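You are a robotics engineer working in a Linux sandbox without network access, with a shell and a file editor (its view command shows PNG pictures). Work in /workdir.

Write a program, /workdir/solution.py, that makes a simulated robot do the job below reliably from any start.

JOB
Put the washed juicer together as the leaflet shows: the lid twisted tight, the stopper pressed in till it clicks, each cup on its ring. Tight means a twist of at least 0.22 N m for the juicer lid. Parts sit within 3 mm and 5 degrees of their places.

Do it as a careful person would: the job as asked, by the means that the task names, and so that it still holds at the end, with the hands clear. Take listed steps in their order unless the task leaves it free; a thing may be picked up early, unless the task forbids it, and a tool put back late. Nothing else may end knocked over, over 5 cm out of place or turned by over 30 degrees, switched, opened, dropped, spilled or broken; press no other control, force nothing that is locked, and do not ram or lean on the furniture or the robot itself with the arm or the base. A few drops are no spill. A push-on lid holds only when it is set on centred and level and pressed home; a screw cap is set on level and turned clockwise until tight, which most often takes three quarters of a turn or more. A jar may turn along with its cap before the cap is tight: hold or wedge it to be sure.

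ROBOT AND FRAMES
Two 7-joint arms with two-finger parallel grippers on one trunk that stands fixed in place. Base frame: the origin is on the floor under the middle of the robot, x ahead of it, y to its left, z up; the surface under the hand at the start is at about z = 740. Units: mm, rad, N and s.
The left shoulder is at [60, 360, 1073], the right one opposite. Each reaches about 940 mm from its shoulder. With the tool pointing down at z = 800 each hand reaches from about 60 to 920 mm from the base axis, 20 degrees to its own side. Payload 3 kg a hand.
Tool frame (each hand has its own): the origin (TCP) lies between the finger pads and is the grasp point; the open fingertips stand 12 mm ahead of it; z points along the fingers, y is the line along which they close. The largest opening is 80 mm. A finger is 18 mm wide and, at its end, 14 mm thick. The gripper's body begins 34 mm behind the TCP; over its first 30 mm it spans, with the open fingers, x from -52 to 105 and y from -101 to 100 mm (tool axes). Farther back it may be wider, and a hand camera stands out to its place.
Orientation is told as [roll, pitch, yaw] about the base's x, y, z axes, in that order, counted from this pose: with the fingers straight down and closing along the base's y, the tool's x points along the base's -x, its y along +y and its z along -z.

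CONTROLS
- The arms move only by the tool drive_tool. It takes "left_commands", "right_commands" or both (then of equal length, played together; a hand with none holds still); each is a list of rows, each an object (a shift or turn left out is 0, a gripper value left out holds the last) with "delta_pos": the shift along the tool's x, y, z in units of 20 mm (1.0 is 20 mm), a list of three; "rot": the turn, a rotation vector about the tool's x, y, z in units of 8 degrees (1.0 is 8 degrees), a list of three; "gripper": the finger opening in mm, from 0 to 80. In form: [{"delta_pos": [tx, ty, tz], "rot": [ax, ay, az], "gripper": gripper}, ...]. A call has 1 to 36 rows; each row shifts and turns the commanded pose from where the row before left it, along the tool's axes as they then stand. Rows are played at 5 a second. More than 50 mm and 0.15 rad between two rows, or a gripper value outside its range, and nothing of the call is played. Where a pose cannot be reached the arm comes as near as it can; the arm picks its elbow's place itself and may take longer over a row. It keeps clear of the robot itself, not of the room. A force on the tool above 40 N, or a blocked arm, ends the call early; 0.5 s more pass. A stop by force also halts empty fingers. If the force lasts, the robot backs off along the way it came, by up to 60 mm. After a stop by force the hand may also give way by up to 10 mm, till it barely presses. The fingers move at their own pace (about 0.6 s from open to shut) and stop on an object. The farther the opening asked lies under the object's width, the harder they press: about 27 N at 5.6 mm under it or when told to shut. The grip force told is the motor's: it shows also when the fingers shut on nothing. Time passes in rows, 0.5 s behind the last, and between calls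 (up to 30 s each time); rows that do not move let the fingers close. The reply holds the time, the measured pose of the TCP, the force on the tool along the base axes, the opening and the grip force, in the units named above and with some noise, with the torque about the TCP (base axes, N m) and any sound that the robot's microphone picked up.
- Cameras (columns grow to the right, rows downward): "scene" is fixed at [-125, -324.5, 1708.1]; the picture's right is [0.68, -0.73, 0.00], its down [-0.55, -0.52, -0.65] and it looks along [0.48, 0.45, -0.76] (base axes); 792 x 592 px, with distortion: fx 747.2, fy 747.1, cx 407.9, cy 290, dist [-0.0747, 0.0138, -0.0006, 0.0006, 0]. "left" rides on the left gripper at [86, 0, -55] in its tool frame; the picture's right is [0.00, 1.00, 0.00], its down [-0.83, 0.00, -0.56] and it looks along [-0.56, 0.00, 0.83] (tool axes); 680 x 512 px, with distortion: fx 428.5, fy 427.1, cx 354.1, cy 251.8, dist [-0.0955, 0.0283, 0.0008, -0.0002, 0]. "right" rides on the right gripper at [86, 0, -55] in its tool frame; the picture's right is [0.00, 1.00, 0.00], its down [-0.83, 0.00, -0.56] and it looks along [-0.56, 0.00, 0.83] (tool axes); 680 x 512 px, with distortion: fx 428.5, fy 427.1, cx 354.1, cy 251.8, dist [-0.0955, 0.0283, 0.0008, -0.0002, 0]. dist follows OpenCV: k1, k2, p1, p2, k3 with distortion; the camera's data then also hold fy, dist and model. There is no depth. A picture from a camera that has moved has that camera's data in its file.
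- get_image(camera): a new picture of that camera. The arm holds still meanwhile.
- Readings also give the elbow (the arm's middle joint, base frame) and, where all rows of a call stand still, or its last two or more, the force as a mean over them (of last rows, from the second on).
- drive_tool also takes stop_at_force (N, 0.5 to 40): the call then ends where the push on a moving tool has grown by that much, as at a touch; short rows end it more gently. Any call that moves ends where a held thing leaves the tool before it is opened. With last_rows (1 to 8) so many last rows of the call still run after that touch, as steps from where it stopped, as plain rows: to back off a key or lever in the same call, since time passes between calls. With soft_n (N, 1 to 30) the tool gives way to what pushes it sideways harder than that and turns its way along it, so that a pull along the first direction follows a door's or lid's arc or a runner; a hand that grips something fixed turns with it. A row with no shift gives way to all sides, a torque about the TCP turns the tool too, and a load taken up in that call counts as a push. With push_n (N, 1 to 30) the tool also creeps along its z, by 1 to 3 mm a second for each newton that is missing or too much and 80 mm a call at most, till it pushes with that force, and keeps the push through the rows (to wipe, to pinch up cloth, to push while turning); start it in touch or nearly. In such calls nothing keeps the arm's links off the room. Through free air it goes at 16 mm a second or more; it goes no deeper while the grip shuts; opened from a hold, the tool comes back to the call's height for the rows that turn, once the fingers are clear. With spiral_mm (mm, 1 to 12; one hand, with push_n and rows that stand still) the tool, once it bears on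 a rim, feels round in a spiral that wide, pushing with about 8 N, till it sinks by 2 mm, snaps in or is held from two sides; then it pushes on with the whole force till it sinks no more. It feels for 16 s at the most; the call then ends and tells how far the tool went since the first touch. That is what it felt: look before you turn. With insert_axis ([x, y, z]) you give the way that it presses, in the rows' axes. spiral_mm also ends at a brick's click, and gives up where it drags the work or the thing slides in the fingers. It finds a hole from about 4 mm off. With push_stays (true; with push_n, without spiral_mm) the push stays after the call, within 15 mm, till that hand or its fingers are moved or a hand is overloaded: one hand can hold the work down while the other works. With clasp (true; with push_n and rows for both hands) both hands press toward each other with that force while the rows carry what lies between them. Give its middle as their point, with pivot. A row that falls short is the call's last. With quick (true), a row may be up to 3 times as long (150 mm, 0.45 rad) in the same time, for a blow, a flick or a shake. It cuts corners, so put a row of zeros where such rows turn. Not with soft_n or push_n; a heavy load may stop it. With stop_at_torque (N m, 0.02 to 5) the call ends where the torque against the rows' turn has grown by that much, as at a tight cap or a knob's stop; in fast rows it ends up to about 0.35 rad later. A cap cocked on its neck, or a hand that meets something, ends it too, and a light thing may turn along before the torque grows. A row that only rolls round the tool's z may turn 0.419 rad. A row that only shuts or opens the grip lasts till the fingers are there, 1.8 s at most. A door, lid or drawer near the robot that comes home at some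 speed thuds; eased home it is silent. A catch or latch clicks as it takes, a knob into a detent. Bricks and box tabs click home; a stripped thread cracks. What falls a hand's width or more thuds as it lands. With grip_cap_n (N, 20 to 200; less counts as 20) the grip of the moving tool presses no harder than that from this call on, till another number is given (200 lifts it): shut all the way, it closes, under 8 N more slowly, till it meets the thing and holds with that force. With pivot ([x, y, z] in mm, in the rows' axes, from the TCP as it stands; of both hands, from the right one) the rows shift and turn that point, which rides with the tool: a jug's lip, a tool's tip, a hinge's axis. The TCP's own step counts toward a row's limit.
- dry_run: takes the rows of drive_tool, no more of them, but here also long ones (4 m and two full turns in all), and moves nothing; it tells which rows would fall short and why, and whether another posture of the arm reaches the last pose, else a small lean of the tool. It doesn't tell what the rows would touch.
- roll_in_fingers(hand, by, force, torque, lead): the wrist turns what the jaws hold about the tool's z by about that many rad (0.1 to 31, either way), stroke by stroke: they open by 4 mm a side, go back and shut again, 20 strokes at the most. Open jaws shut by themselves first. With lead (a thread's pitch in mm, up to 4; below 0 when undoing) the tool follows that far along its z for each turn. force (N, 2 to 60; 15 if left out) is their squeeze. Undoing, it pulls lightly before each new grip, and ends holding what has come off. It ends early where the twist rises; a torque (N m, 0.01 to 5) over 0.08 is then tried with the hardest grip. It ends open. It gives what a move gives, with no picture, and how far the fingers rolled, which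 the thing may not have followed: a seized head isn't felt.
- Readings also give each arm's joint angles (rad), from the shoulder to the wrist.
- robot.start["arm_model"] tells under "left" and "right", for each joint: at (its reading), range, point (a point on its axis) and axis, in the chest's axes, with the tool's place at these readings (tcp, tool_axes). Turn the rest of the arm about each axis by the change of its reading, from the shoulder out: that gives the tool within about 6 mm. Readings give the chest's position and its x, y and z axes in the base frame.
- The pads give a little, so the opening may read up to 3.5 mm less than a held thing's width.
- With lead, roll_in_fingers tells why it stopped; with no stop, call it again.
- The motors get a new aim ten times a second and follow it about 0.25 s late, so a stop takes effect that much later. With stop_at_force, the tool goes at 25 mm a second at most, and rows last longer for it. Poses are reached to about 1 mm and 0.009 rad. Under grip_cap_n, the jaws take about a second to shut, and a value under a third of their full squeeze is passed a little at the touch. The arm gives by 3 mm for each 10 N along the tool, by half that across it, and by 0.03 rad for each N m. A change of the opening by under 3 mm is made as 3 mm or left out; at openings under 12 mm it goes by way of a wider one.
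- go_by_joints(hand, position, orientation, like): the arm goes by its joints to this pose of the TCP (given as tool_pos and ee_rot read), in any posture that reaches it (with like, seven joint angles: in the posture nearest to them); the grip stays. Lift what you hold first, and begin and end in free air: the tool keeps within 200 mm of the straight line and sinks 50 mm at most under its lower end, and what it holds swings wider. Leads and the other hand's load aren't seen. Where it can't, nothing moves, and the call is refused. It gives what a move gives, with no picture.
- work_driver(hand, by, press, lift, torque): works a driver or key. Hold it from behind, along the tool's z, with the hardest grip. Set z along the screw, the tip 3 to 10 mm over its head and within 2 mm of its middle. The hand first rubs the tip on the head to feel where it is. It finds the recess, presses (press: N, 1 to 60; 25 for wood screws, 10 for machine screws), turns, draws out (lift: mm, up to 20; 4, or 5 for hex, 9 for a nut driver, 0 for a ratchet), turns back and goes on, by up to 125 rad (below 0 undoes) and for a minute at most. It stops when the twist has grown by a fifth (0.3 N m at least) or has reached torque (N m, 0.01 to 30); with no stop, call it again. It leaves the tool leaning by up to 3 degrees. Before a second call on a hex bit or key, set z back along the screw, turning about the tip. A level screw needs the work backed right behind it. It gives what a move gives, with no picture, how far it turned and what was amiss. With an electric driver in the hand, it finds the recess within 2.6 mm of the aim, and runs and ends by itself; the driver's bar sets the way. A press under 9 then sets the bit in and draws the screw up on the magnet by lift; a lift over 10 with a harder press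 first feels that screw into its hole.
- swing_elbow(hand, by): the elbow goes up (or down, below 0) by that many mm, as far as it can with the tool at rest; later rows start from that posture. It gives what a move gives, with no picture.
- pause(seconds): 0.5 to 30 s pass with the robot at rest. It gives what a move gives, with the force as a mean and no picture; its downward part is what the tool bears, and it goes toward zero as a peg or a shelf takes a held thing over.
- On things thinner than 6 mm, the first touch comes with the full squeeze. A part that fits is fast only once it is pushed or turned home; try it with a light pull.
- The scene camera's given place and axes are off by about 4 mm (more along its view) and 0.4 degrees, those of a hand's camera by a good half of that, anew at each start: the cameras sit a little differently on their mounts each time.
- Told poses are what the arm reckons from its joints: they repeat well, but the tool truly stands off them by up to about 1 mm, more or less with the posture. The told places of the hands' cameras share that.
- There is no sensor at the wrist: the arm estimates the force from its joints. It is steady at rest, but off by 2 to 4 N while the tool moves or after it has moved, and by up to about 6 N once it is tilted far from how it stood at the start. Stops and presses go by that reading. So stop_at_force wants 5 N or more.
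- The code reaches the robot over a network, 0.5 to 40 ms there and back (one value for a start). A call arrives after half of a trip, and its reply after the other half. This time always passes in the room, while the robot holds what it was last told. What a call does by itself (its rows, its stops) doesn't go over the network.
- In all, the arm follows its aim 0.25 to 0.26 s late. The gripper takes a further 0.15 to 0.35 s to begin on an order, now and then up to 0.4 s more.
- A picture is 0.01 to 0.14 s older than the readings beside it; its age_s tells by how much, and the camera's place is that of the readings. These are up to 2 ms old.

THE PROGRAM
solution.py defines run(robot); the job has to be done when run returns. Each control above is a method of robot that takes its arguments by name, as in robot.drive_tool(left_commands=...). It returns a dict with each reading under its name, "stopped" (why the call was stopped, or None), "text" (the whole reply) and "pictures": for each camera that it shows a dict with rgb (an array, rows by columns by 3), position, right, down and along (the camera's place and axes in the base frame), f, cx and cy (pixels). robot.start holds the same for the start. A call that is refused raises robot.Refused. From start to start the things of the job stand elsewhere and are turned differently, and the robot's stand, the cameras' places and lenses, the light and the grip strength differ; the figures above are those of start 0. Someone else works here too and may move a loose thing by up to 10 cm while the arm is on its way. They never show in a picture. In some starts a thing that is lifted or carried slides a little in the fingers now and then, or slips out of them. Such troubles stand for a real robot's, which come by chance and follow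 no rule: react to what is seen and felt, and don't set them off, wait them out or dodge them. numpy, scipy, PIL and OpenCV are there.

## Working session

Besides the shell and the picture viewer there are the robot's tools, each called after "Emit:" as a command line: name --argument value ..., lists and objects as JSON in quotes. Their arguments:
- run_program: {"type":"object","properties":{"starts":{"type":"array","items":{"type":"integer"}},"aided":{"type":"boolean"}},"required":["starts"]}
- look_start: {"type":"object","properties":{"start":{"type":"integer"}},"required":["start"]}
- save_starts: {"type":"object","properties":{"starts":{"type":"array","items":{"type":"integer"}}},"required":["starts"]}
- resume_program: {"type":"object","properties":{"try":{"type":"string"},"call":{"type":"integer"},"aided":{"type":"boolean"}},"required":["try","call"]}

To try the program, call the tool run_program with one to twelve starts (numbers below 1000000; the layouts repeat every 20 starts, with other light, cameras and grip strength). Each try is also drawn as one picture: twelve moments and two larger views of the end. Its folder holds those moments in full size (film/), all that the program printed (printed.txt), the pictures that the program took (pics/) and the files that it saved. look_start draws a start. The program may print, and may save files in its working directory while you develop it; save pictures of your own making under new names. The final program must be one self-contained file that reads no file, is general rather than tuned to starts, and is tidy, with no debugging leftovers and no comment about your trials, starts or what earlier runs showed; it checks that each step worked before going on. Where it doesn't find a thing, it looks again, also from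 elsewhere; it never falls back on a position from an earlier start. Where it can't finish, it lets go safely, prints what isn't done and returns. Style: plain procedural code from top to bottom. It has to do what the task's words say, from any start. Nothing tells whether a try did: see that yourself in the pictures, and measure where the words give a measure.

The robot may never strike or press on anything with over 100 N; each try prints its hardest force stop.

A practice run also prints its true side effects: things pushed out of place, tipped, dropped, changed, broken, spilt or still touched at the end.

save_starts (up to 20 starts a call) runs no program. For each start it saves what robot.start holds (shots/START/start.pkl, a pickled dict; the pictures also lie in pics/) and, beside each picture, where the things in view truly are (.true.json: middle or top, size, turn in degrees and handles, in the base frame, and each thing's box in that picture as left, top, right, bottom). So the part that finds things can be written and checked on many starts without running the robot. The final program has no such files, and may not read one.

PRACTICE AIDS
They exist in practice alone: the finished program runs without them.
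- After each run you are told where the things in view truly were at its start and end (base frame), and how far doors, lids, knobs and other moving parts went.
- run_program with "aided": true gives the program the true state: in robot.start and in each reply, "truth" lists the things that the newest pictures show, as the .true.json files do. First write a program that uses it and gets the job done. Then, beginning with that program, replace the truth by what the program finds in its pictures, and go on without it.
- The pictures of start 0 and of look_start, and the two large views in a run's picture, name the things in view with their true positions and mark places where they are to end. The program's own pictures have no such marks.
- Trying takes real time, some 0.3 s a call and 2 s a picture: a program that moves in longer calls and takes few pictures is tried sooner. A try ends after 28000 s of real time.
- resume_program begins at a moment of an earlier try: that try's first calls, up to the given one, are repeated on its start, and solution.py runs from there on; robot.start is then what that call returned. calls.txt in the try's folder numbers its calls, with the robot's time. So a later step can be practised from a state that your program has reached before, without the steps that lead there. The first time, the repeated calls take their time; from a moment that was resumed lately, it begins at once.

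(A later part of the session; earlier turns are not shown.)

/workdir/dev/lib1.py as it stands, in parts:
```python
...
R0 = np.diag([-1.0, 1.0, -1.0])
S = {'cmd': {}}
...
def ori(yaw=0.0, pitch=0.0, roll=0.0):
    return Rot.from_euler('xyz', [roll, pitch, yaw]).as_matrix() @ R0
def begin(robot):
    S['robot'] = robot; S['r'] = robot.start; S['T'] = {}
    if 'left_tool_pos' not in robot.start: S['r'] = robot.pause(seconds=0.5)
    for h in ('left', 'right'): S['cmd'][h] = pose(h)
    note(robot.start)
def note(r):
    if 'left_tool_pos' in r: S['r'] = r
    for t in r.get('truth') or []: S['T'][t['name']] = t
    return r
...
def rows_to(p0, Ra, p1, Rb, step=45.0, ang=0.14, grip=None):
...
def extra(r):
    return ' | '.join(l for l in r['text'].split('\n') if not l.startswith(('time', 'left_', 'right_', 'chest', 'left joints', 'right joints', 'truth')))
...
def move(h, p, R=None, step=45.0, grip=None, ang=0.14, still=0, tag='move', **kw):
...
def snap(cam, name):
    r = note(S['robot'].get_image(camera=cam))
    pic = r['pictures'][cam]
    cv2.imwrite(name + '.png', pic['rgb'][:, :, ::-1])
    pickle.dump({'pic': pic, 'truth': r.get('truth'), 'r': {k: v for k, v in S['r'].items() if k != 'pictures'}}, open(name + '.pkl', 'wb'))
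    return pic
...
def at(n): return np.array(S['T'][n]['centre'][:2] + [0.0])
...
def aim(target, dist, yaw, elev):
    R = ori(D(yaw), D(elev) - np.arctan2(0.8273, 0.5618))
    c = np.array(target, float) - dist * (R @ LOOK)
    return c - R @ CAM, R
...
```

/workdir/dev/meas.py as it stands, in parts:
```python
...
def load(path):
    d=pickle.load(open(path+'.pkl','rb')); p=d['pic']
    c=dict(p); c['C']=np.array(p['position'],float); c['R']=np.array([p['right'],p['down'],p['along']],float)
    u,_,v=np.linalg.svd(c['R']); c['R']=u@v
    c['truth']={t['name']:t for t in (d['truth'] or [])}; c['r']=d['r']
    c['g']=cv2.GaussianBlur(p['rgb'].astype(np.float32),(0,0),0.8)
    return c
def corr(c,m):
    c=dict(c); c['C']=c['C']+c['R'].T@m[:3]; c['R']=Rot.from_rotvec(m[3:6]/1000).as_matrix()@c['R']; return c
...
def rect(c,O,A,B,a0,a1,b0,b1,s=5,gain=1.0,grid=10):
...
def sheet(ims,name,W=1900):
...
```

```bash
cd /workdir; d=$(ls -d runs/* | tail -1); echo $d; grep -v '^move.* t [0-9.]* $' $d/printed.txt | cut -c1-230 | head -70
```

```text
runs/008_start0
grip r [519.3 150.9 956.5]  F [0.2, 0.2, -0.9] T [-0.2, 0.02, -0.04] w 61.8 0.0 t 184.5 
grip r [519.2 150.6 953.3]  F [0.3, 0.4, -1.2] T [-0.18, 0.04, -0.06] w 49.3 26.9 t 187.6 
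spin yaw 60.3 r [519.2 150.7 953. ]  F [0.3, -0.6, 3.5] T [0.03, 0.31, -0.1] w 49.3 26.4 t 188.7 
spin yaw 50.1 r [519.4 150.7 952.8]  F [-0.4, -2.1, 4.4] T [-0.1, 0.27, 0.13] w 49.3 26.9 t 189.8 
spin yaw 40.4 r [519.4 150.9 952.5]  F [-0.8, -1.7, 5.5] T [0.02, 0.43, -0.08] w 49.3 26.8 t 191.0 
spin yaw 30.6 r [519.4 150.6 952.2]  F [0.8, -1.7, 4.2] T [0.09, 0.42, 0.04] w 49.3 27.0 t 192.1 
spin yaw 20.8 r [519.6 150.2 951.9]  F [1.2, 0.8, 3.7] T [-0.22, 0.12, 0.25] w 49.3 27.1 t 193.2 
spin yaw 10.8 r [520.  150.3 951.6]  F [3.1, 0.6, 4.4] T [-0.23, 0.13, 0.27] w 49.0 25.9 t 194.3 
spin yaw 5.2 r [519.2 150.2 951.2]  F [1.0, 1.3, -0.3] T [-0.24, 0.18, -0.01] w 49.3 27.2 t 195.5 stopped in row 3 (right hand): the torque grew by the amount asked; the commanded pose is now the measured one
   TRUE juicer lid [520.0, 149.0, 923.0] -82.0 0 [875.0, 970.0]
   TRUE juicer bowl [516.0, 152.0, 860.0] -92.0 0 [835.0, 885.0]
   TRUE juicer motor [520.0, 150.0, 803.0] -90.0 0 [740.0, 866.0]
spin yaw 3.8 r [519.4 150.2 951.2]  F [2.1, -0.2, -0.6] T [-0.21, 0.23, 0.01] w 49.3 26.9 t 196.7 
spin yaw 3.7 r [519.4 150.2 951.2]  F [2.1, -0.7, -0.6] T [-0.21, 0.22, 0.73] w 49.3 27.4 t 197.8 
spin yaw 2.5 r [519.  150.1 951.2]  F [0.9, 0.6, -0.7] T [-0.38, 0.2, 0.8] w 49.3 26.5 t 198.9 
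   TRUE juicer lid [520.0, 149.0, 922.0] -84.0 0 [875.0, 970.0]
   TRUE juicer bowl [516.0, 152.0, 860.0] -93.0 0 [835.0, 885.0]
   TRUE juicer motor [520.0, 150.0, 803.0] -90.0 0 [740.0, 866.0]
grip r [519.  150.2 951.2]  F [0.4, 1.4, -0.3] T [-0.37, 0.07, -0.12] w 70.4 0.1 t 199.9 
   TRUE juicer lid [520.0, 149.0, 922.0] -83.0 0 [875.0, 970.0]
   TRUE juicer bowl [516.0, 152.0, 860.0] -93.0 0 [835.0, 885.0]
   TRUE juicer motor [520.0, 150.0, 803.0] -90.0 0 [740.0, 866.0]
   TRUE pulp gate [559.0, 338.0, 756.0] -96.0 0 [740.0, 772.0]
grip l [559.2 337.7 777.6]  F [-1.4, 2.1, 2.3] T [0.06, -0.08, -0.14] w 25.0 27.1 t 210.1 
   TRUE pulp gate [559.0, 338.0, 796.0] -96.0 0 [780.0, 812.0]
move l [390.2  39.7 777.4] err [ 0.2 -0.3  3.4] [ 0 -2  1] F [-0.9, 1.7, 2.9] T [-0.04, -0.14, -0.1] w 25.0 26.7 t 218.3 stopped in row 4 (left hand): the force on the tool changed by as much as was asked; the commanded pose now l
grip l [391.   40.4 777.4]  F [-0.7, 1.4, 1.7] T [-0.22, -0.17, -0.11] w 44.8 0.0 t 219.4 
   TRUE pulp gate [391.0, 40.0, 756.0] -96.0 0 [740.0, 772.0]
move r [391.1  39.1 812.2] err [ 0.1 -0.9 12.2] [-7  1  0] F [0.9, 0.9, 0.8] T [-0.38, -0.01, 0.0] w 45.4 0.1 t 230.6 stops so far: 1, the hardest at 40 N | stopped in row 5 (right hand): the force on the tool passed its limit at 
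move r [392.6  41.4 804.7] err [ 1.6  1.4 27.7] [-37   2  -4] F [1.1, 0.2, -1.9] T [-0.16, 0.1, 0.05] w 45.4 0.1 t 231.7 stops so far: 2, the hardest at 45 N | stopped in row 3 (right hand): the force on the tool passed its limit 
grip r [391.9  42.1 804.7]  F [-0.6, 0.7, -0.6] T [-0.17, -0.12, -0.03] w 0.0 19.8 t 233.4 stops so far: 2, the hardest at 45 N
move r [391.5  41.8 944.5] err [-1.1  0.4 -0.2] [ 2 -3  2] F [0.2, 0.7, -1.4] T [-0.03, 0.0, -0.07] w 0.0 19.4 t 234.9 stops so far: 2, the hardest at 45 N
move r [514.7  68.2 920.3] err [-1.   0.6  0.3] [ 3 -2  5] F [-0.4, -0.6, 0.2] T [-0.13, -0.1, -0.05] w 0.0 19.1 t 236.2 stops so far: 2, the hardest at 45 N
   TRUE pulp gate [391.0, 40.0, 756.0] -96.0 0 [740.0, 772.0]
move r [638.9  96.9 922.1] err [-1.5  1.7  2.1] [ 5 -3  3] F [-0.4, -0.5, -1.7] T [-0.07, -0.08, -0.13] w 0.0 19.8 t 238.1 stops so far: 2, the hardest at 45 N
   TRUE pulp gate [391.0, 40.0, 756.0] -96.0 0 [740.0, 772.0]
move r [639.3  97.  876.9] err [-1.1  1.8  1.9] [ 3 -2  5] F [0.0, -0.2, 0.2] T [-0.19, -0.05, 0.0] w 0.0 19.4 t 240.5 stops so far: 2, the hardest at 45 N
   TRUE pulp gate [391.0, 40.0, 756.0] -96.0 0 [740.0, 772.0]
   TRUE juicer bowl [516.0, 152.0, 860.0] -93.0 0 [835.0, 885.0]
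grip r [639.5  97.  875.6]  F [0.9, 1.5, -0.4] T [-0.33, 0.07, 0.0] w 40.0 0.0 t 242.4 stops so far: 2, the hardest at 45 N
move r [639.7  96.5 916.2] err [-0.7  1.3  1.2] [ 5 -4  2] F [1.1, -0.1, -1.0] T [-0.06, 0.12, -0.05] w 40.0 0.0 t 243.3 stops so far: 2, the hardest at 45 N
   TRUE pulp gate [391.0, 40.0, 756.0] -96.0 0 [740.0, 772.0]
   TRUE juicer bowl [516.0, 152.0, 860.0] -93.0 0 [835.0, 885.0]
move r [609.8  17.3 975.9] err [-0.6  2.1  0.9] [ 4 -3  4] F [0.9, -0.3, -1.2] T [0.0, 0.04, 0.0] w 40.0 0.0 t 245.2 stops so far: 2, the hardest at 45 N
move r [ 348.2 -167.1  949.4] err [ 0.2  0.9 -0.6] [ 5 -8  0] F [0.3, 0.5, -1.8] T [-0.24, 0.13, 0.09] w 45.1 0.0 t 248.2 stops so far: 2, the hardest at 45 N
move r [ 347.9 -167.4  820.4] err [-0.1  0.6  0.4] [ 4 -4  6] F [0.1, 1.1, -0.9] T [-0.24, 0.0, -0.04] w 45.1 0.1 t 250.1 stops so far: 2, the hardest at 45 N
   TRUE spout stopper [348.0, -168.0, 752.0] -92.0 0 [740.0, 764.0]
move r [ 347.7 -167.2  790.9] err [-0.3  0.8  0.9] [14 -7  7] F [-0.8, -0.1, 4.8] T [0.45, -0.17, 0.0] w 45.1 0.2 t 250.8 stops so far: 2, the hardest at 45 N
move r [ 349.5 -164.7  787.1] err [ 1.5  3.3 21.1] [ 70 -32  15] F [-1.0, 1.3, 4.8] T [0.22, -0.19, 0.22] w 45.1 0.0 t 252.0 stops so far: 3, the hardest at 55 N | stopped in row 3 (right hand): the force on the tool passed its li
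grip r [ 349.5 -165.9  787.4]  F [-0.1, -0.7, -1.4] T [-0.01, -0.08, 0.1] w 0.0 20.6 t 253.6 stops so far: 3, the hardest at 55 N
move r [ 350.9 -164.   927.1] err [1.4 0.7 0. ] [-11   8   0] F [-0.4, 1.0, -1.3] T [-0.29, -0.03, -0.11] w 0.0 21.3 t 255.7 stops so far: 3, the hardest at 55 N
move r [386.5  49.2 897.4] err [ 1.5 -0.8 -2.6] [-9  7  0] F [-0.2, 0.9, -1.4] T [-0.16, -0.1, -0.04] w 0.0 21.2 t 258.0 stops so far: 3, the hardest at 55 N
move r [385.7  48.1 784.7] err [ 0.7 -1.9  4.7] [-14  10   0] F [1.4, 0.1, 2.4] T [-0.04, 0.11, 0.07] w 0.0 20.7 t 259.3 stops so far: 4, the hardest at 55 N | stopped in row 3 (right hand): the force on the tool passed its limit 
move r [385.8  48.3 784.7] err [ 0.1  0.2 17. ] [0 0 0] F [-0.4, 0.2, 0.6] T [-0.09, -0.04, 0.04] w 0.0 0.1 t 260.4 stops so far: 4, the hardest at 55 N | stopped in row 2 (right hand): the force on the tool changed by as much as 
grip r [386.   48.2 784.4]  F [0.5, -0.9, -0.9] T [-0.06, -0.05, 0.02] w 44.5 0.0 t 261.9 stops so far: 4, the hardest at 55 N
move r [386.4  48.2 843.7] err [ 0.6 -0.1 -1. ] [0 2 0] F [0.8, 0.3, -1.7] T [-0.19, -0.07, 0.01] w 44.5 0.0 t 262.9 stops so far: 4, the hardest at 55 N
   TRUE spout stopper [348.0, -168.0, 752.0] -92.0 0 [740.0, 764.0]
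move r [ 399.7 -149.8  999.1] err [-0.3  0.2 -0.9] [3 2 0] F [-0.6, 2.4, -1.6] T [-0.34, -0.04, -0.04] w 44.5 0.0 t 264.7 stops so far: 4, the hardest at 55 N
move l [ 379.5  200.2 1050.3] err [-0.5  0.2  0.3] [2 2 0] F [-1.0, 1.5, 0.5] T [-0.14, -0.07, -0.13] w 44.8 0.0 t 266.9 stops so far: 4, the hardest at 55 N
move l [ 358.7  -34.6 1018.4] err [ 10.7 133.4  18.4] [-3  5  5] F [-1.4, 5.6, 2.3] T [-0.28, 0.0, 0.05] w 44.8 0.0 t 268.6 left hand out of reach, approached as far as the arm can: row 6 (row 6: the arm would meet the other arm; 
move l [ 357.4  -35.6 1000.5] err [  9.4 132.4 210.5] [-12  -3  -1] F [-1.3, 2.5, 0.9] T [-0.19, -0.16, -0.19] w 44.8 0.0 t 269.5 stops so far: 5, the hardest at 55 N | stopped in row 2 (left hand): the force on the tool passed it
move l [356.  -54.3 966.6] err [  8.  113.7 199.6] [ 2 -7 -1] F [-4.8, 1.7, 1.7] T [0.02, -0.4, -0.18] w 44.8 0.0 t 271.2 left hand out of reach, approached as far as the arm can: row 5 (row 5: the arm would meet the other arm; sh
grip l [356.3 -54.2 966.5]  F [-5.4, 2.6, 1.4] T [-0.12, -0.18, -0.22] w 0.0 18.9 t 273.0 stops so far: 5, the hardest at 55 N
move l [356.3 -54.2 966.5] err [  8.3 113.8  99.5] [  3 -10   2] F [-5.4, 2.6, 1.3] T [-0.15, -0.18, -0.22] w 0.0 18.7 t 273.7 left hand out of reach, approached as far as the arm can: row 1 (row 1: the arm would meet the other ar
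   TRUE spout stopper [348.0, -168.0, 752.0] -92.0 0 [740.0, 764.0]
move l [ 387.8  393.3 1021.4] err [  7.8 113.3 101.4] [-2 -2  2] F [-1.6, 0.7, 1.7] T [0.02, -0.11, -0.23] w 0.0 18.9 t 276.5 stops so far: 5, the hardest at 55 N
move l [ 533.1  353.9 1006.2] err [  8.4 114.  101.2] [5 0 0] F [-0.6, 1.5, 1.9] T [0.07, -0.19, -0.17] w 0.0 19.2 t 277.8 stops so far: 5, the hardest at 55 N
   TRUE spout stopper [348.0, -168.0, 752.0] -92.0 0 [740.0, 764.0]
move l [ 643.8  574.4 1007. ] err [-57.6 -73.4 102. ] [ 21   3 -13] F [0.6, -3.7, 0.8] T [0.1, 0.09, -0.26] w 0.0 0.0 t 280.1 stops so far: 6, the hardest at 55 N | stopped in row 8 (left hand): the force on the tool passed its li
   TRUE spout stopper [348.0, -168.0, 752.0] -92.0 0 [740.0, 764.0]
```

```bash
cd /workdir/dev; cat > m6.py <<'E'
from bundle import *
Mt=pickle.load(open('mount0.pkl','rb')); mr=np.array([Mt['r%d'%i] for i in range(6)]); ml=np.array([Mt['l%d'%i] for i in range(6)])
def tool(c,h):
    r=c['r']; return np.array(r[h+'_tool_pos']),Rot.from_euler('xyz',r[h+'_ee_rot']).as_matrix()@R0
ims=[]
D='/workdir/runs/006_start0/'
c=corr(load(D+'finger_0'),mr); p,R=tool(c,'left'); print(R.T@(c['C']-p))
ims.append(rect(c,p-R[:,0]*9,R[:,1],-R[:,2],-45,45,-20,50,s=5,gain=1.3,grid=5))
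c=corr(load(D+'aug_e'),mr); p,R=tool(c,'left'); print(R.T@(c['C']-p))
ims.append(rect(c,p-R[:,1]*25,R[:,0],-R[:,2],-30,30,-20,50,s=5,gain=1.3,grid=5))
c=corr(load(D+'cage_e'),mr); p,R=tool(c,'left'); print(R.T@(c['C']-p))
ims.append(rect(c,p,R[:,0],-R[:,2],-90,130,-20,130,s=3,gain=1.3))
c=corr(load('/workdir/runs/008_start0/lid_h'),ml); p,R=tool(c,'right'); print(R.T@(c['C']-p))
ims.append(rect(c,p,R[:,0],-R[:,2],-100,130,-20,130,s=3,gain=1.3))
c=corr(load('/workdir/runs/007_start0/lid_f7'),ml); p,R=tool(c,'right'); print(R.T@(c['C']-p))
ims.append(rect(c,p-R[:,0]*30,R[:,1],-R[:,2],-130,130,-20,130,s=3,gain=1.3))
c=corr(load('/workdir/runs/007_start0/lid_f3'),ml); ims.append(c['rgb'][::-1,::-1,::-1].copy())
sheet(ims,'a')
E
python3 m6.py
```

```text
[-211.79801417 -123.4316226     5.59164059]
[   1.08114115 -224.29825391  -15.45593445]
[  75.71301168 -252.44189883  -50.20517121]
[ 62.94651015 242.93675947 -37.33470607]
[235.78295429 -85.25717331 -31.94338724]
```

View /workdir/pics/a.png

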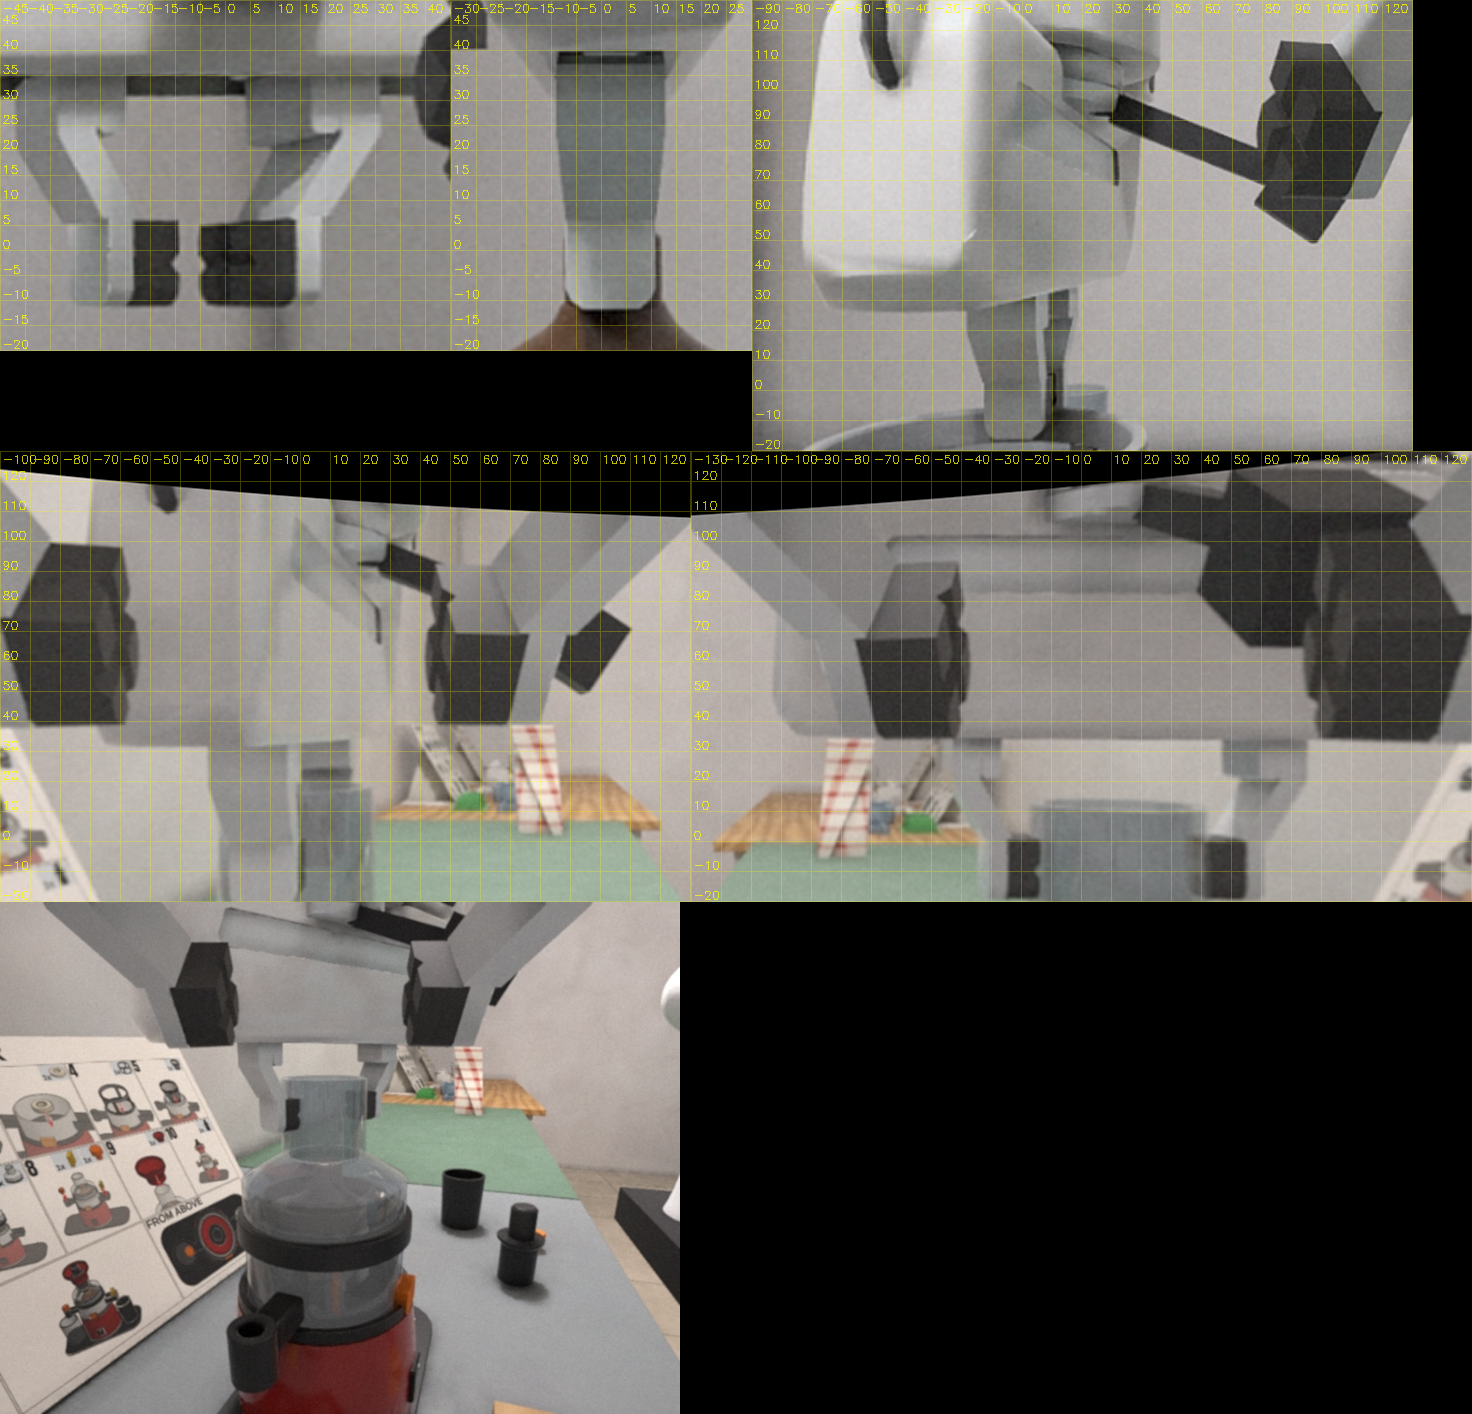

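```bash
cd /workdir; cat > dev/e7.py <<'E'
def both(pl, Rl, pr, Rr):
    a = rows_to(*S['cmd']['left'], np.array(pl, float), Rl); b = rows_to(*S['cmd']['right'], np.array(pr, float), Rr)
    n = max(len(a), len(b)); a += [{}] * (n - len(a)); b += [{}] * (n - len(b))
    r = note(S['robot'].drive_tool(left_commands=a, right_commands=b))
    S['cmd']['left'] = (np.array(pl, float), Rl); S['cmd']['right'] = (np.array(pr, float), Rr)
    if extra(r): print(extra(r))
def run(robot):
    begin(robot)
    k = 0
    for x, pitch, yl, yr in [(640, 0, 340, -120), (640, 22, 340, -120), (450, 28, 340, -120), (450, 28, 120, -340), (640, 22, 120, -340), (640, 0, 120, -340)]:
        R = ori(0, D(pitch))
        both([x, yl, 1085], R, [x, yr, 1085], R)
        snap('left', 'sl%d' % k); snap('right', 'sr%d' % k); k += 1
    M = at('juicer motor')
    pickle.dump(S['T'], open('truth.pkl', 'wb'))
    both([450, 340, 1100], ori(), [400, -400, 1100], ori())
    for k, yaw in enumerate((55, -100)):
        p, R = aim(M + Z * 790, 300, yaw, 68)
        move('left', p, R); snap('left', 'cl%d' % k)
    both([400, 360, 1100], ori(), [450, -340, 1100], ori())
    for k, yaw in enumerate((-45, 100)):
        p, R = aim(M + Z * 790, 300, yaw, 68)
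        d = p - [60, -360, 0]; d[2] = 0; n = np.linalg.norm(d)
        p = p - d / n * max(0, n - 720)
        move('right', p, R); snap('right', 'cr%d' % k)
E
cat dev/lib1.py dev/e7.py > solution.py
```

```text
(no output)
```

Emit:
run_program --starts '[20,21,22,23]' --aided true

```text
start 20: the program ran to its end; ended at 33 s after 28 calls; force stops 0; side effects: none; picture: runs/009_start20/film.png
truly, at the start (base frame, mm): juicer motor middle [520.0, 150.0, 803.0], turned -90.0 degrees; juicer bowl middle [695.0, 478.0, 765.0], turned -77.0 degrees; shaft seal middle [557.0, 485.0, 746.0], turned 69.0 degrees; sweeper cage middle [353.0, 377.0, 767.0], turned 120.0 degrees; juice strainer middle [473.0, 375.0, 772.0], turned 1.0 degrees; juicer auger middle [301.0, 121.0, 777.0], turned 107.0 degrees; feed hopper middle [741.0, -275.0, 762.0], turned 156.0 degrees; food pusher middle [378.0, -80.0, 784.0], turned -86.0 degrees; pulp gate middle [559.0, 337.0, 756.0], turned -96.0 degrees; juice cup middle [609.0, 638.0, 778.0], turned -71.0 degrees; pulp cup middle [446.0, -225.0, 778.0], turned 95.0 degrees; juicer lid middle [516.0, -89.0, 787.0], turned 98.0 degrees; spout stopper middle [348.0, -168.0, 752.0], turned -92.0 degrees; stopper block middle [385.0, 150.0, 749.0], turned -90.0 degrees; juicer leaflet middle [787.0, 119.0, 873.0], turned -95.0 degrees
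truly, at the end (base frame, mm): juicer motor middle [520.0, 150.0, 803.0], turned -90.0 degrees; juicer bowl middle [695.0, 478.0, 765.0], turned -77.0 degrees; shaft seal middle [557.0, 485.0, 746.0], turned 69.0 degrees; sweeper cage middle [353.0, 377.0, 767.0], turned 120.0 degrees; juice strainer middle [473.0, 375.0, 772.0], turned 1.0 degrees; juicer auger middle [301.0, 121.0, 777.0], turned 107.0 degrees; feed hopper middle [741.0, -275.0, 762.0], turned 156.0 degrees; food pusher middle [378.0, -80.0, 784.0], turned -86.0 degrees; pulp gate middle [559.0, 337.0, 756.0], turned -96.0 degrees; juice cup middle [609.0, 638.0, 778.0], turned -71.0 degrees; pulp cup middle [446.0, -225.0, 778.0], turned 95.0 degrees; juicer lid middle [516.0, -89.0, 787.0], turned 98.0 degrees; spout stopper middle [348.0, -168.0, 752.0], turned -92.0 degrees; stopper block middle [385.0, 150.0, 749.0], turned -90.0 degrees; juicer leaflet middle [787.0, 119.0, 873.0], turned -95.0 degrees
move l [498.2 117.  995.3] err [ 1.1 -0.3 -1. ] [ 2 -4  2] F [0.5, 0.2, 0.6] T [0.03, 0.0, -0.09] w 79.9 0.2 t 17.7 
move l [528.3 189.5 995.2] err [ 1.4  0.2 -1.1] [ 1  3 -3] F [0.6, 0.7, 0.0] T [-0.18, -0.01, -0.06] w 79.9 0.0 t 22.3 
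move r [491.8 178.3 996.9] err [0.  0.1 0.6] [-5 -3  1] F [0.8, 0.7, -0.5] T [-0.28, 0.43, 0.02] w 79.9 0.0 t 28.6 
move r [527.6 110.7 996. ] err [ 0.7  0.  -0.3] [-1  5  5] F [2.5, 2.1, -2.3] T [-0.17, 0.28, -0.13] w 79.9 0.1 t 33.0

start 21: the program ran to its end; ended at 33 s after 28 calls; force stops 0; side effects: none; picture: runs/009_start21/film.png
truly, at the start (base frame, mm): juicer motor middle [536.0, 108.0, 803.0], turned -98.0 degrees; juicer bowl middle [690.0, 415.0, 765.0], turned -118.0 degrees; shaft seal middle [336.0, -111.0, 746.0], turned 107.0 degrees; sweeper cage middle [341.0, 234.0, 767.0], turned -150.0 degrees; juice strainer middle [450.0, 390.0, 772.0], turned -52.0 degrees; juicer auger middle [302.0, 119.0, 777.0], turned 89.0 degrees; feed hopper middle [498.0, -328.0, 762.0], turned -68.0 degrees; food pusher middle [308.0, 36.0, 784.0], turned 18.0 degrees; pulp gate middle [468.0, 292.0, 756.0], turned 54.0 degrees; juice cup middle [449.0, 518.0, 778.0], turned -92.0 degrees; pulp cup middle [463.0, -203.0, 778.0], turned -43.0 degrees; juicer lid middle [612.0, -135.0, 787.0], turned 104.0 degrees; spout stopper middle [374.0, -253.0, 752.0], turned 101.0 degrees; stopper block middle [385.0, 100.0, 749.0], turned -90.0 degrees; juicer leaflet middle [802.0, 22.0, 873.0], turned -90.0 degrees
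truly, at the end (base frame, mm): juicer motor middle [536.0, 108.0, 803.0], turned -98.0 degrees; juicer bowl middle [690.0, 415.0, 765.0], turned -118.0 degrees; shaft seal middle [336.0, -111.0, 746.0], turned 107.0 degrees; sweeper cage middle [341.0, 234.0, 767.0], turned -150.0 degrees; juice strainer middle [450.0, 390.0, 772.0], turned -52.0 degrees; juicer auger middle [302.0, 119.0, 777.0], turned 89.0 degrees; feed hopper middle [498.0, -328.0, 762.0], turned -68.0 degrees; food pusher middle [308.0, 36.0, 784.0], turned 18.0 degrees; pulp gate middle [468.0, 292.0, 756.0], turned 54.0 degrees; juice cup middle [449.0, 518.0, 778.0], turned -92.0 degrees; pulp cup middle [463.0, -203.0, 778.0], turned -43.0 degrees; juicer lid middle [612.0, -135.0, 787.0], turned 104.0 degrees; spout stopper middle [374.0, -253.0, 752.0], turned 101.0 degrees; stopper block middle [385.0, 100.0, 749.0], turned -90.0 degrees; juicer leaflet middle [802.0, 22.0, 873.0], turned -90.0 degrees
move l [513.4  75.6 996.3] err [0.3 0.3 0. ] [ 4  3 -3] F [1.1, -0.3, 0.1] T [0.08, 0.06, -0.1] w 79.9 0.0 t 18.4 
move l [543.5 147.7 996.4] err [0.6 0.4 0.1] [-1  4 -3] F [-0.5, -0.9, -0.5] T [0.15, 0.08, 0.05] w 79.9 0.1 t 23.0 
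move r [506.8 136.  995.5] err [-1.  -0.2 -0.8] [-4 -3 -5] F [-0.9, -0.7, 3.2] T [0.0, -0.13, -0.02] w 79.9 0.0 t 29.0 
move r [543.   68.  995.3] err [ 0.1 -0.7 -1. ] [ 1  4 -1] F [-0.7, 0.8, 2.4] T [-0.08, 0.3, -0.02] w 79.9 0.1 t 33.4

start 22: the program ran to its end; ended at 33 s after 28 calls; force stops 0; side effects: none; picture: runs/009_start22/film.png
truly, at the start (base frame, mm): juicer motor middle [661.0, 61.0, 803.0], turned -88.0 degrees; juicer bowl middle [713.0, 340.0, 765.0], turned -68.0 degrees; shaft seal middle [776.0, 51.0, 746.0], turned 7.0 degrees; sweeper cage middle [507.0, 174.0, 767.0], turned -168.0 degrees; juice strainer middle [530.0, 413.0, 772.0], turned 52.0 degrees; juicer auger middle [491.0, -35.0, 777.0], turned -101.0 degrees; feed hopper middle [749.0, -387.0, 762.0], turned 112.0 degrees; food pusher middle [520.0, -369.0, 784.0], turned 93.0 degrees; pulp gate middle [561.0, -34.0, 756.0], turned 149.0 degrees; juice cup middle [716.0, 512.0, 778.0], turned 43.0 degrees; pulp cup middle [597.0, -305.0, 778.0], turned 178.0 degrees; juicer lid middle [661.0, -165.0, 787.0], turned -105.0 degrees; spout stopper middle [529.0, -175.0, 752.0], turned -39.0 degrees; stopper block middle [535.0, 50.0, 749.0], turned -90.0 degrees
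truly, at the end (base frame, mm): juicer motor middle [661.0, 61.0, 803.0], turned -88.0 degrees; juicer bowl middle [713.0, 340.0, 765.0], turned -68.0 degrees; shaft seal middle [776.0, 51.0, 746.0], turned 7.0 degrees; sweeper cage middle [507.0, 174.0, 767.0], turned -168.0 degrees; juice strainer middle [530.0, 413.0, 772.0], turned 52.0 degrees; juicer auger middle [491.0, -35.0, 777.0], turned -101.0 degrees; feed hopper middle [749.0, -387.0, 762.0], turned 112.0 degrees; food pusher middle [520.0, -369.0, 784.0], turned 93.0 degrees; pulp gate middle [561.0, -34.0, 756.0], turned 149.0 degrees; juice cup middle [716.0, 512.0, 778.0], turned 43.0 degrees; pulp cup middle [597.0, -305.0, 778.0], turned 178.0 degrees; juicer lid middle [661.0, -165.0, 787.0], turned -105.0 degrees; spout stopper middle [529.0, -175.0, 752.0], turned -39.0 degrees; stopper block middle [535.0, 50.0, 749.0], turned -90.0 degrees; juicer leaflet middle [939.0, 87.0, 873.0], turned -85.0 degrees
move l [639.3  27.2 996.2] err [ 1.2 -1.1 -0.1] [ 3  4 -3] F [-0.3, -0.4, 0.6] T [-0.03, 0.07, -0.19] w 80.1 0.1 t 16.5 
move l [668.4 100.  995.9] err [ 0.5 -0.3 -0.4] [ 2  0 -4] F [-0.2, -1.3, -0.6] T [0.23, -0.03, -0.07] w 80.1 0.1 t 21.8 
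move r [625.9  85.  996.2] err [-0.6  0.7 -0.1] [-3  4  1] F [2.1, 0.4, 0.9] T [-0.1, 0.03, -0.02] w 80.1 0.0 t 28.7 
move r [668.2  21.8 995.7] err [ 0.3  0.1 -0.6] [-1  2  3] F [0.6, -1.4, 0.7] T [0.17, 0.0, 0.11] w 80.1 0.0 t 33.1

start 23: the program ran to its end; ended at 36 s after 28 calls; force stops 0; side effects: none; picture: runs/009_start23/film.png
truly, at the start (base frame, mm): juicer motor middle [518.0, 47.0, 803.0], turned -88.0 degrees; juicer bowl middle [595.0, 347.0, 765.0], turned -85.0 degrees; shaft seal middle [317.0, 69.0, 746.0], turned -78.0 degrees; sweeper cage middle [412.0, 297.0, 767.0], turned -90.0 degrees; juice strainer middle [455.0, 407.0, 772.0], turned 174.0 degrees; juicer auger middle [476.0, -350.0, 777.0], turned -97.0 degrees; feed hopper middle [642.0, -343.0, 762.0], turned -63.0 degrees; food pusher middle [480.0, -262.0, 784.0], turned 22.0 degrees; pulp gate middle [740.0, -212.0, 756.0], turned 28.0 degrees; juice cup middle [564.0, 513.0, 778.0], turned 70.0 degrees; pulp cup middle [606.0, -158.0, 778.0], turned -52.0 degrees; juicer lid middle [333.0, -154.0, 787.0], turned 96.0 degrees; spout stopper middle [625.0, 106.0, 752.0], turned 138.0 degrees; stopper block middle [385.0, 50.0, 749.0], turned -90.0 degrees
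truly, at the end (base frame, mm): juicer motor middle [518.0, 47.0, 803.0], turned -88.0 degrees; juicer bowl middle [595.0, 347.0, 765.0], turned -85.0 degrees; shaft seal middle [317.0, 69.0, 746.0], turned -78.0 degrees; sweeper cage middle [412.0, 297.0, 767.0], turned -90.0 degrees; juice strainer middle [455.0, 407.0, 772.0], turned 174.0 degrees; juicer auger middle [476.0, -350.0, 777.0], turned -97.0 degrees; feed hopper middle [642.0, -343.0, 762.0], turned -63.0 degrees; food pusher middle [480.0, -262.0, 784.0], turned 22.0 degrees; pulp gate middle [740.0, -212.0, 756.0], turned 28.0 degrees; juice cup middle [564.0, 513.0, 778.0], turned 70.0 degrees; pulp cup middle [606.0, -158.0, 778.0], turned -52.0 degrees; juicer lid middle [333.0, -154.0, 787.0], turned 96.0 degrees; spout stopper middle [625.0, 106.0, 752.0], turned 138.0 degrees; stopper block middle [385.0, 50.0, 749.0], turned -90.0 degrees; juicer leaflet middle [806.0, 56.0, 873.0], turned -91.0 degrees
move l [495.5  14.6 996.3] err [0.4 0.3 0. ] [-1 -1  2] F [-0.6, -0.9, 1.2] T [0.09, 0.1, -0.13] w 79.9 0.1 t 19.0 
move l [525.1  86.7 995.5] err [ 0.2  0.4 -0.8] [2 5 1] F [1.4, -1.8, -0.8] T [0.06, 0.18, -0.12] w 79.9 0.0 t 24.4 
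move r [490.4  74.3 996.4] err [ 0.6 -0.9  0.1] [ 2 -2  0] F [-1.0, -0.8, -0.3] T [-0.07, -0.08, 0.07] w 79.9 0.0 t 31.1 
move r [524.9   7.  996. ] err [-0.  -0.7 -0.3] [0 0 2] F [-1.5, 2.7, 0.7] T [-0.2, -0.14, 0.02] w 79.9 0.1 t 36.4
```

```bash
cd /workdir; ls -la --time-style=full-iso runs/*/film.png | tail -4 | cut -c30-; ls -la --time-style=full-iso runs/*/sl0.png | cut -c30-
```

```text
889 1970-01-01 00:00:00.000000000 +0000 runs/009_start20/film.png
006 1970-01-01 00:00:00.000000000 +0000 runs/009_start21/film.png
477 1970-01-01 00:00:00.000000000 +0000 runs/009_start22/film.png
077 1970-01-01 00:00:00.000000000 +0000 runs/009_start23/film.png
15 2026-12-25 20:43:58.364268670 +0000 runs/009_start20/sl0.png
74 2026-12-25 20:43:59.676268611 +0000 runs/009_start21/sl0.png
45 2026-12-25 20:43:58.792268651 +0000 runs/009_start22/sl0.png
58 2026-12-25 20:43:59.484268620 +0000 runs/009_start23/sl0.png
```

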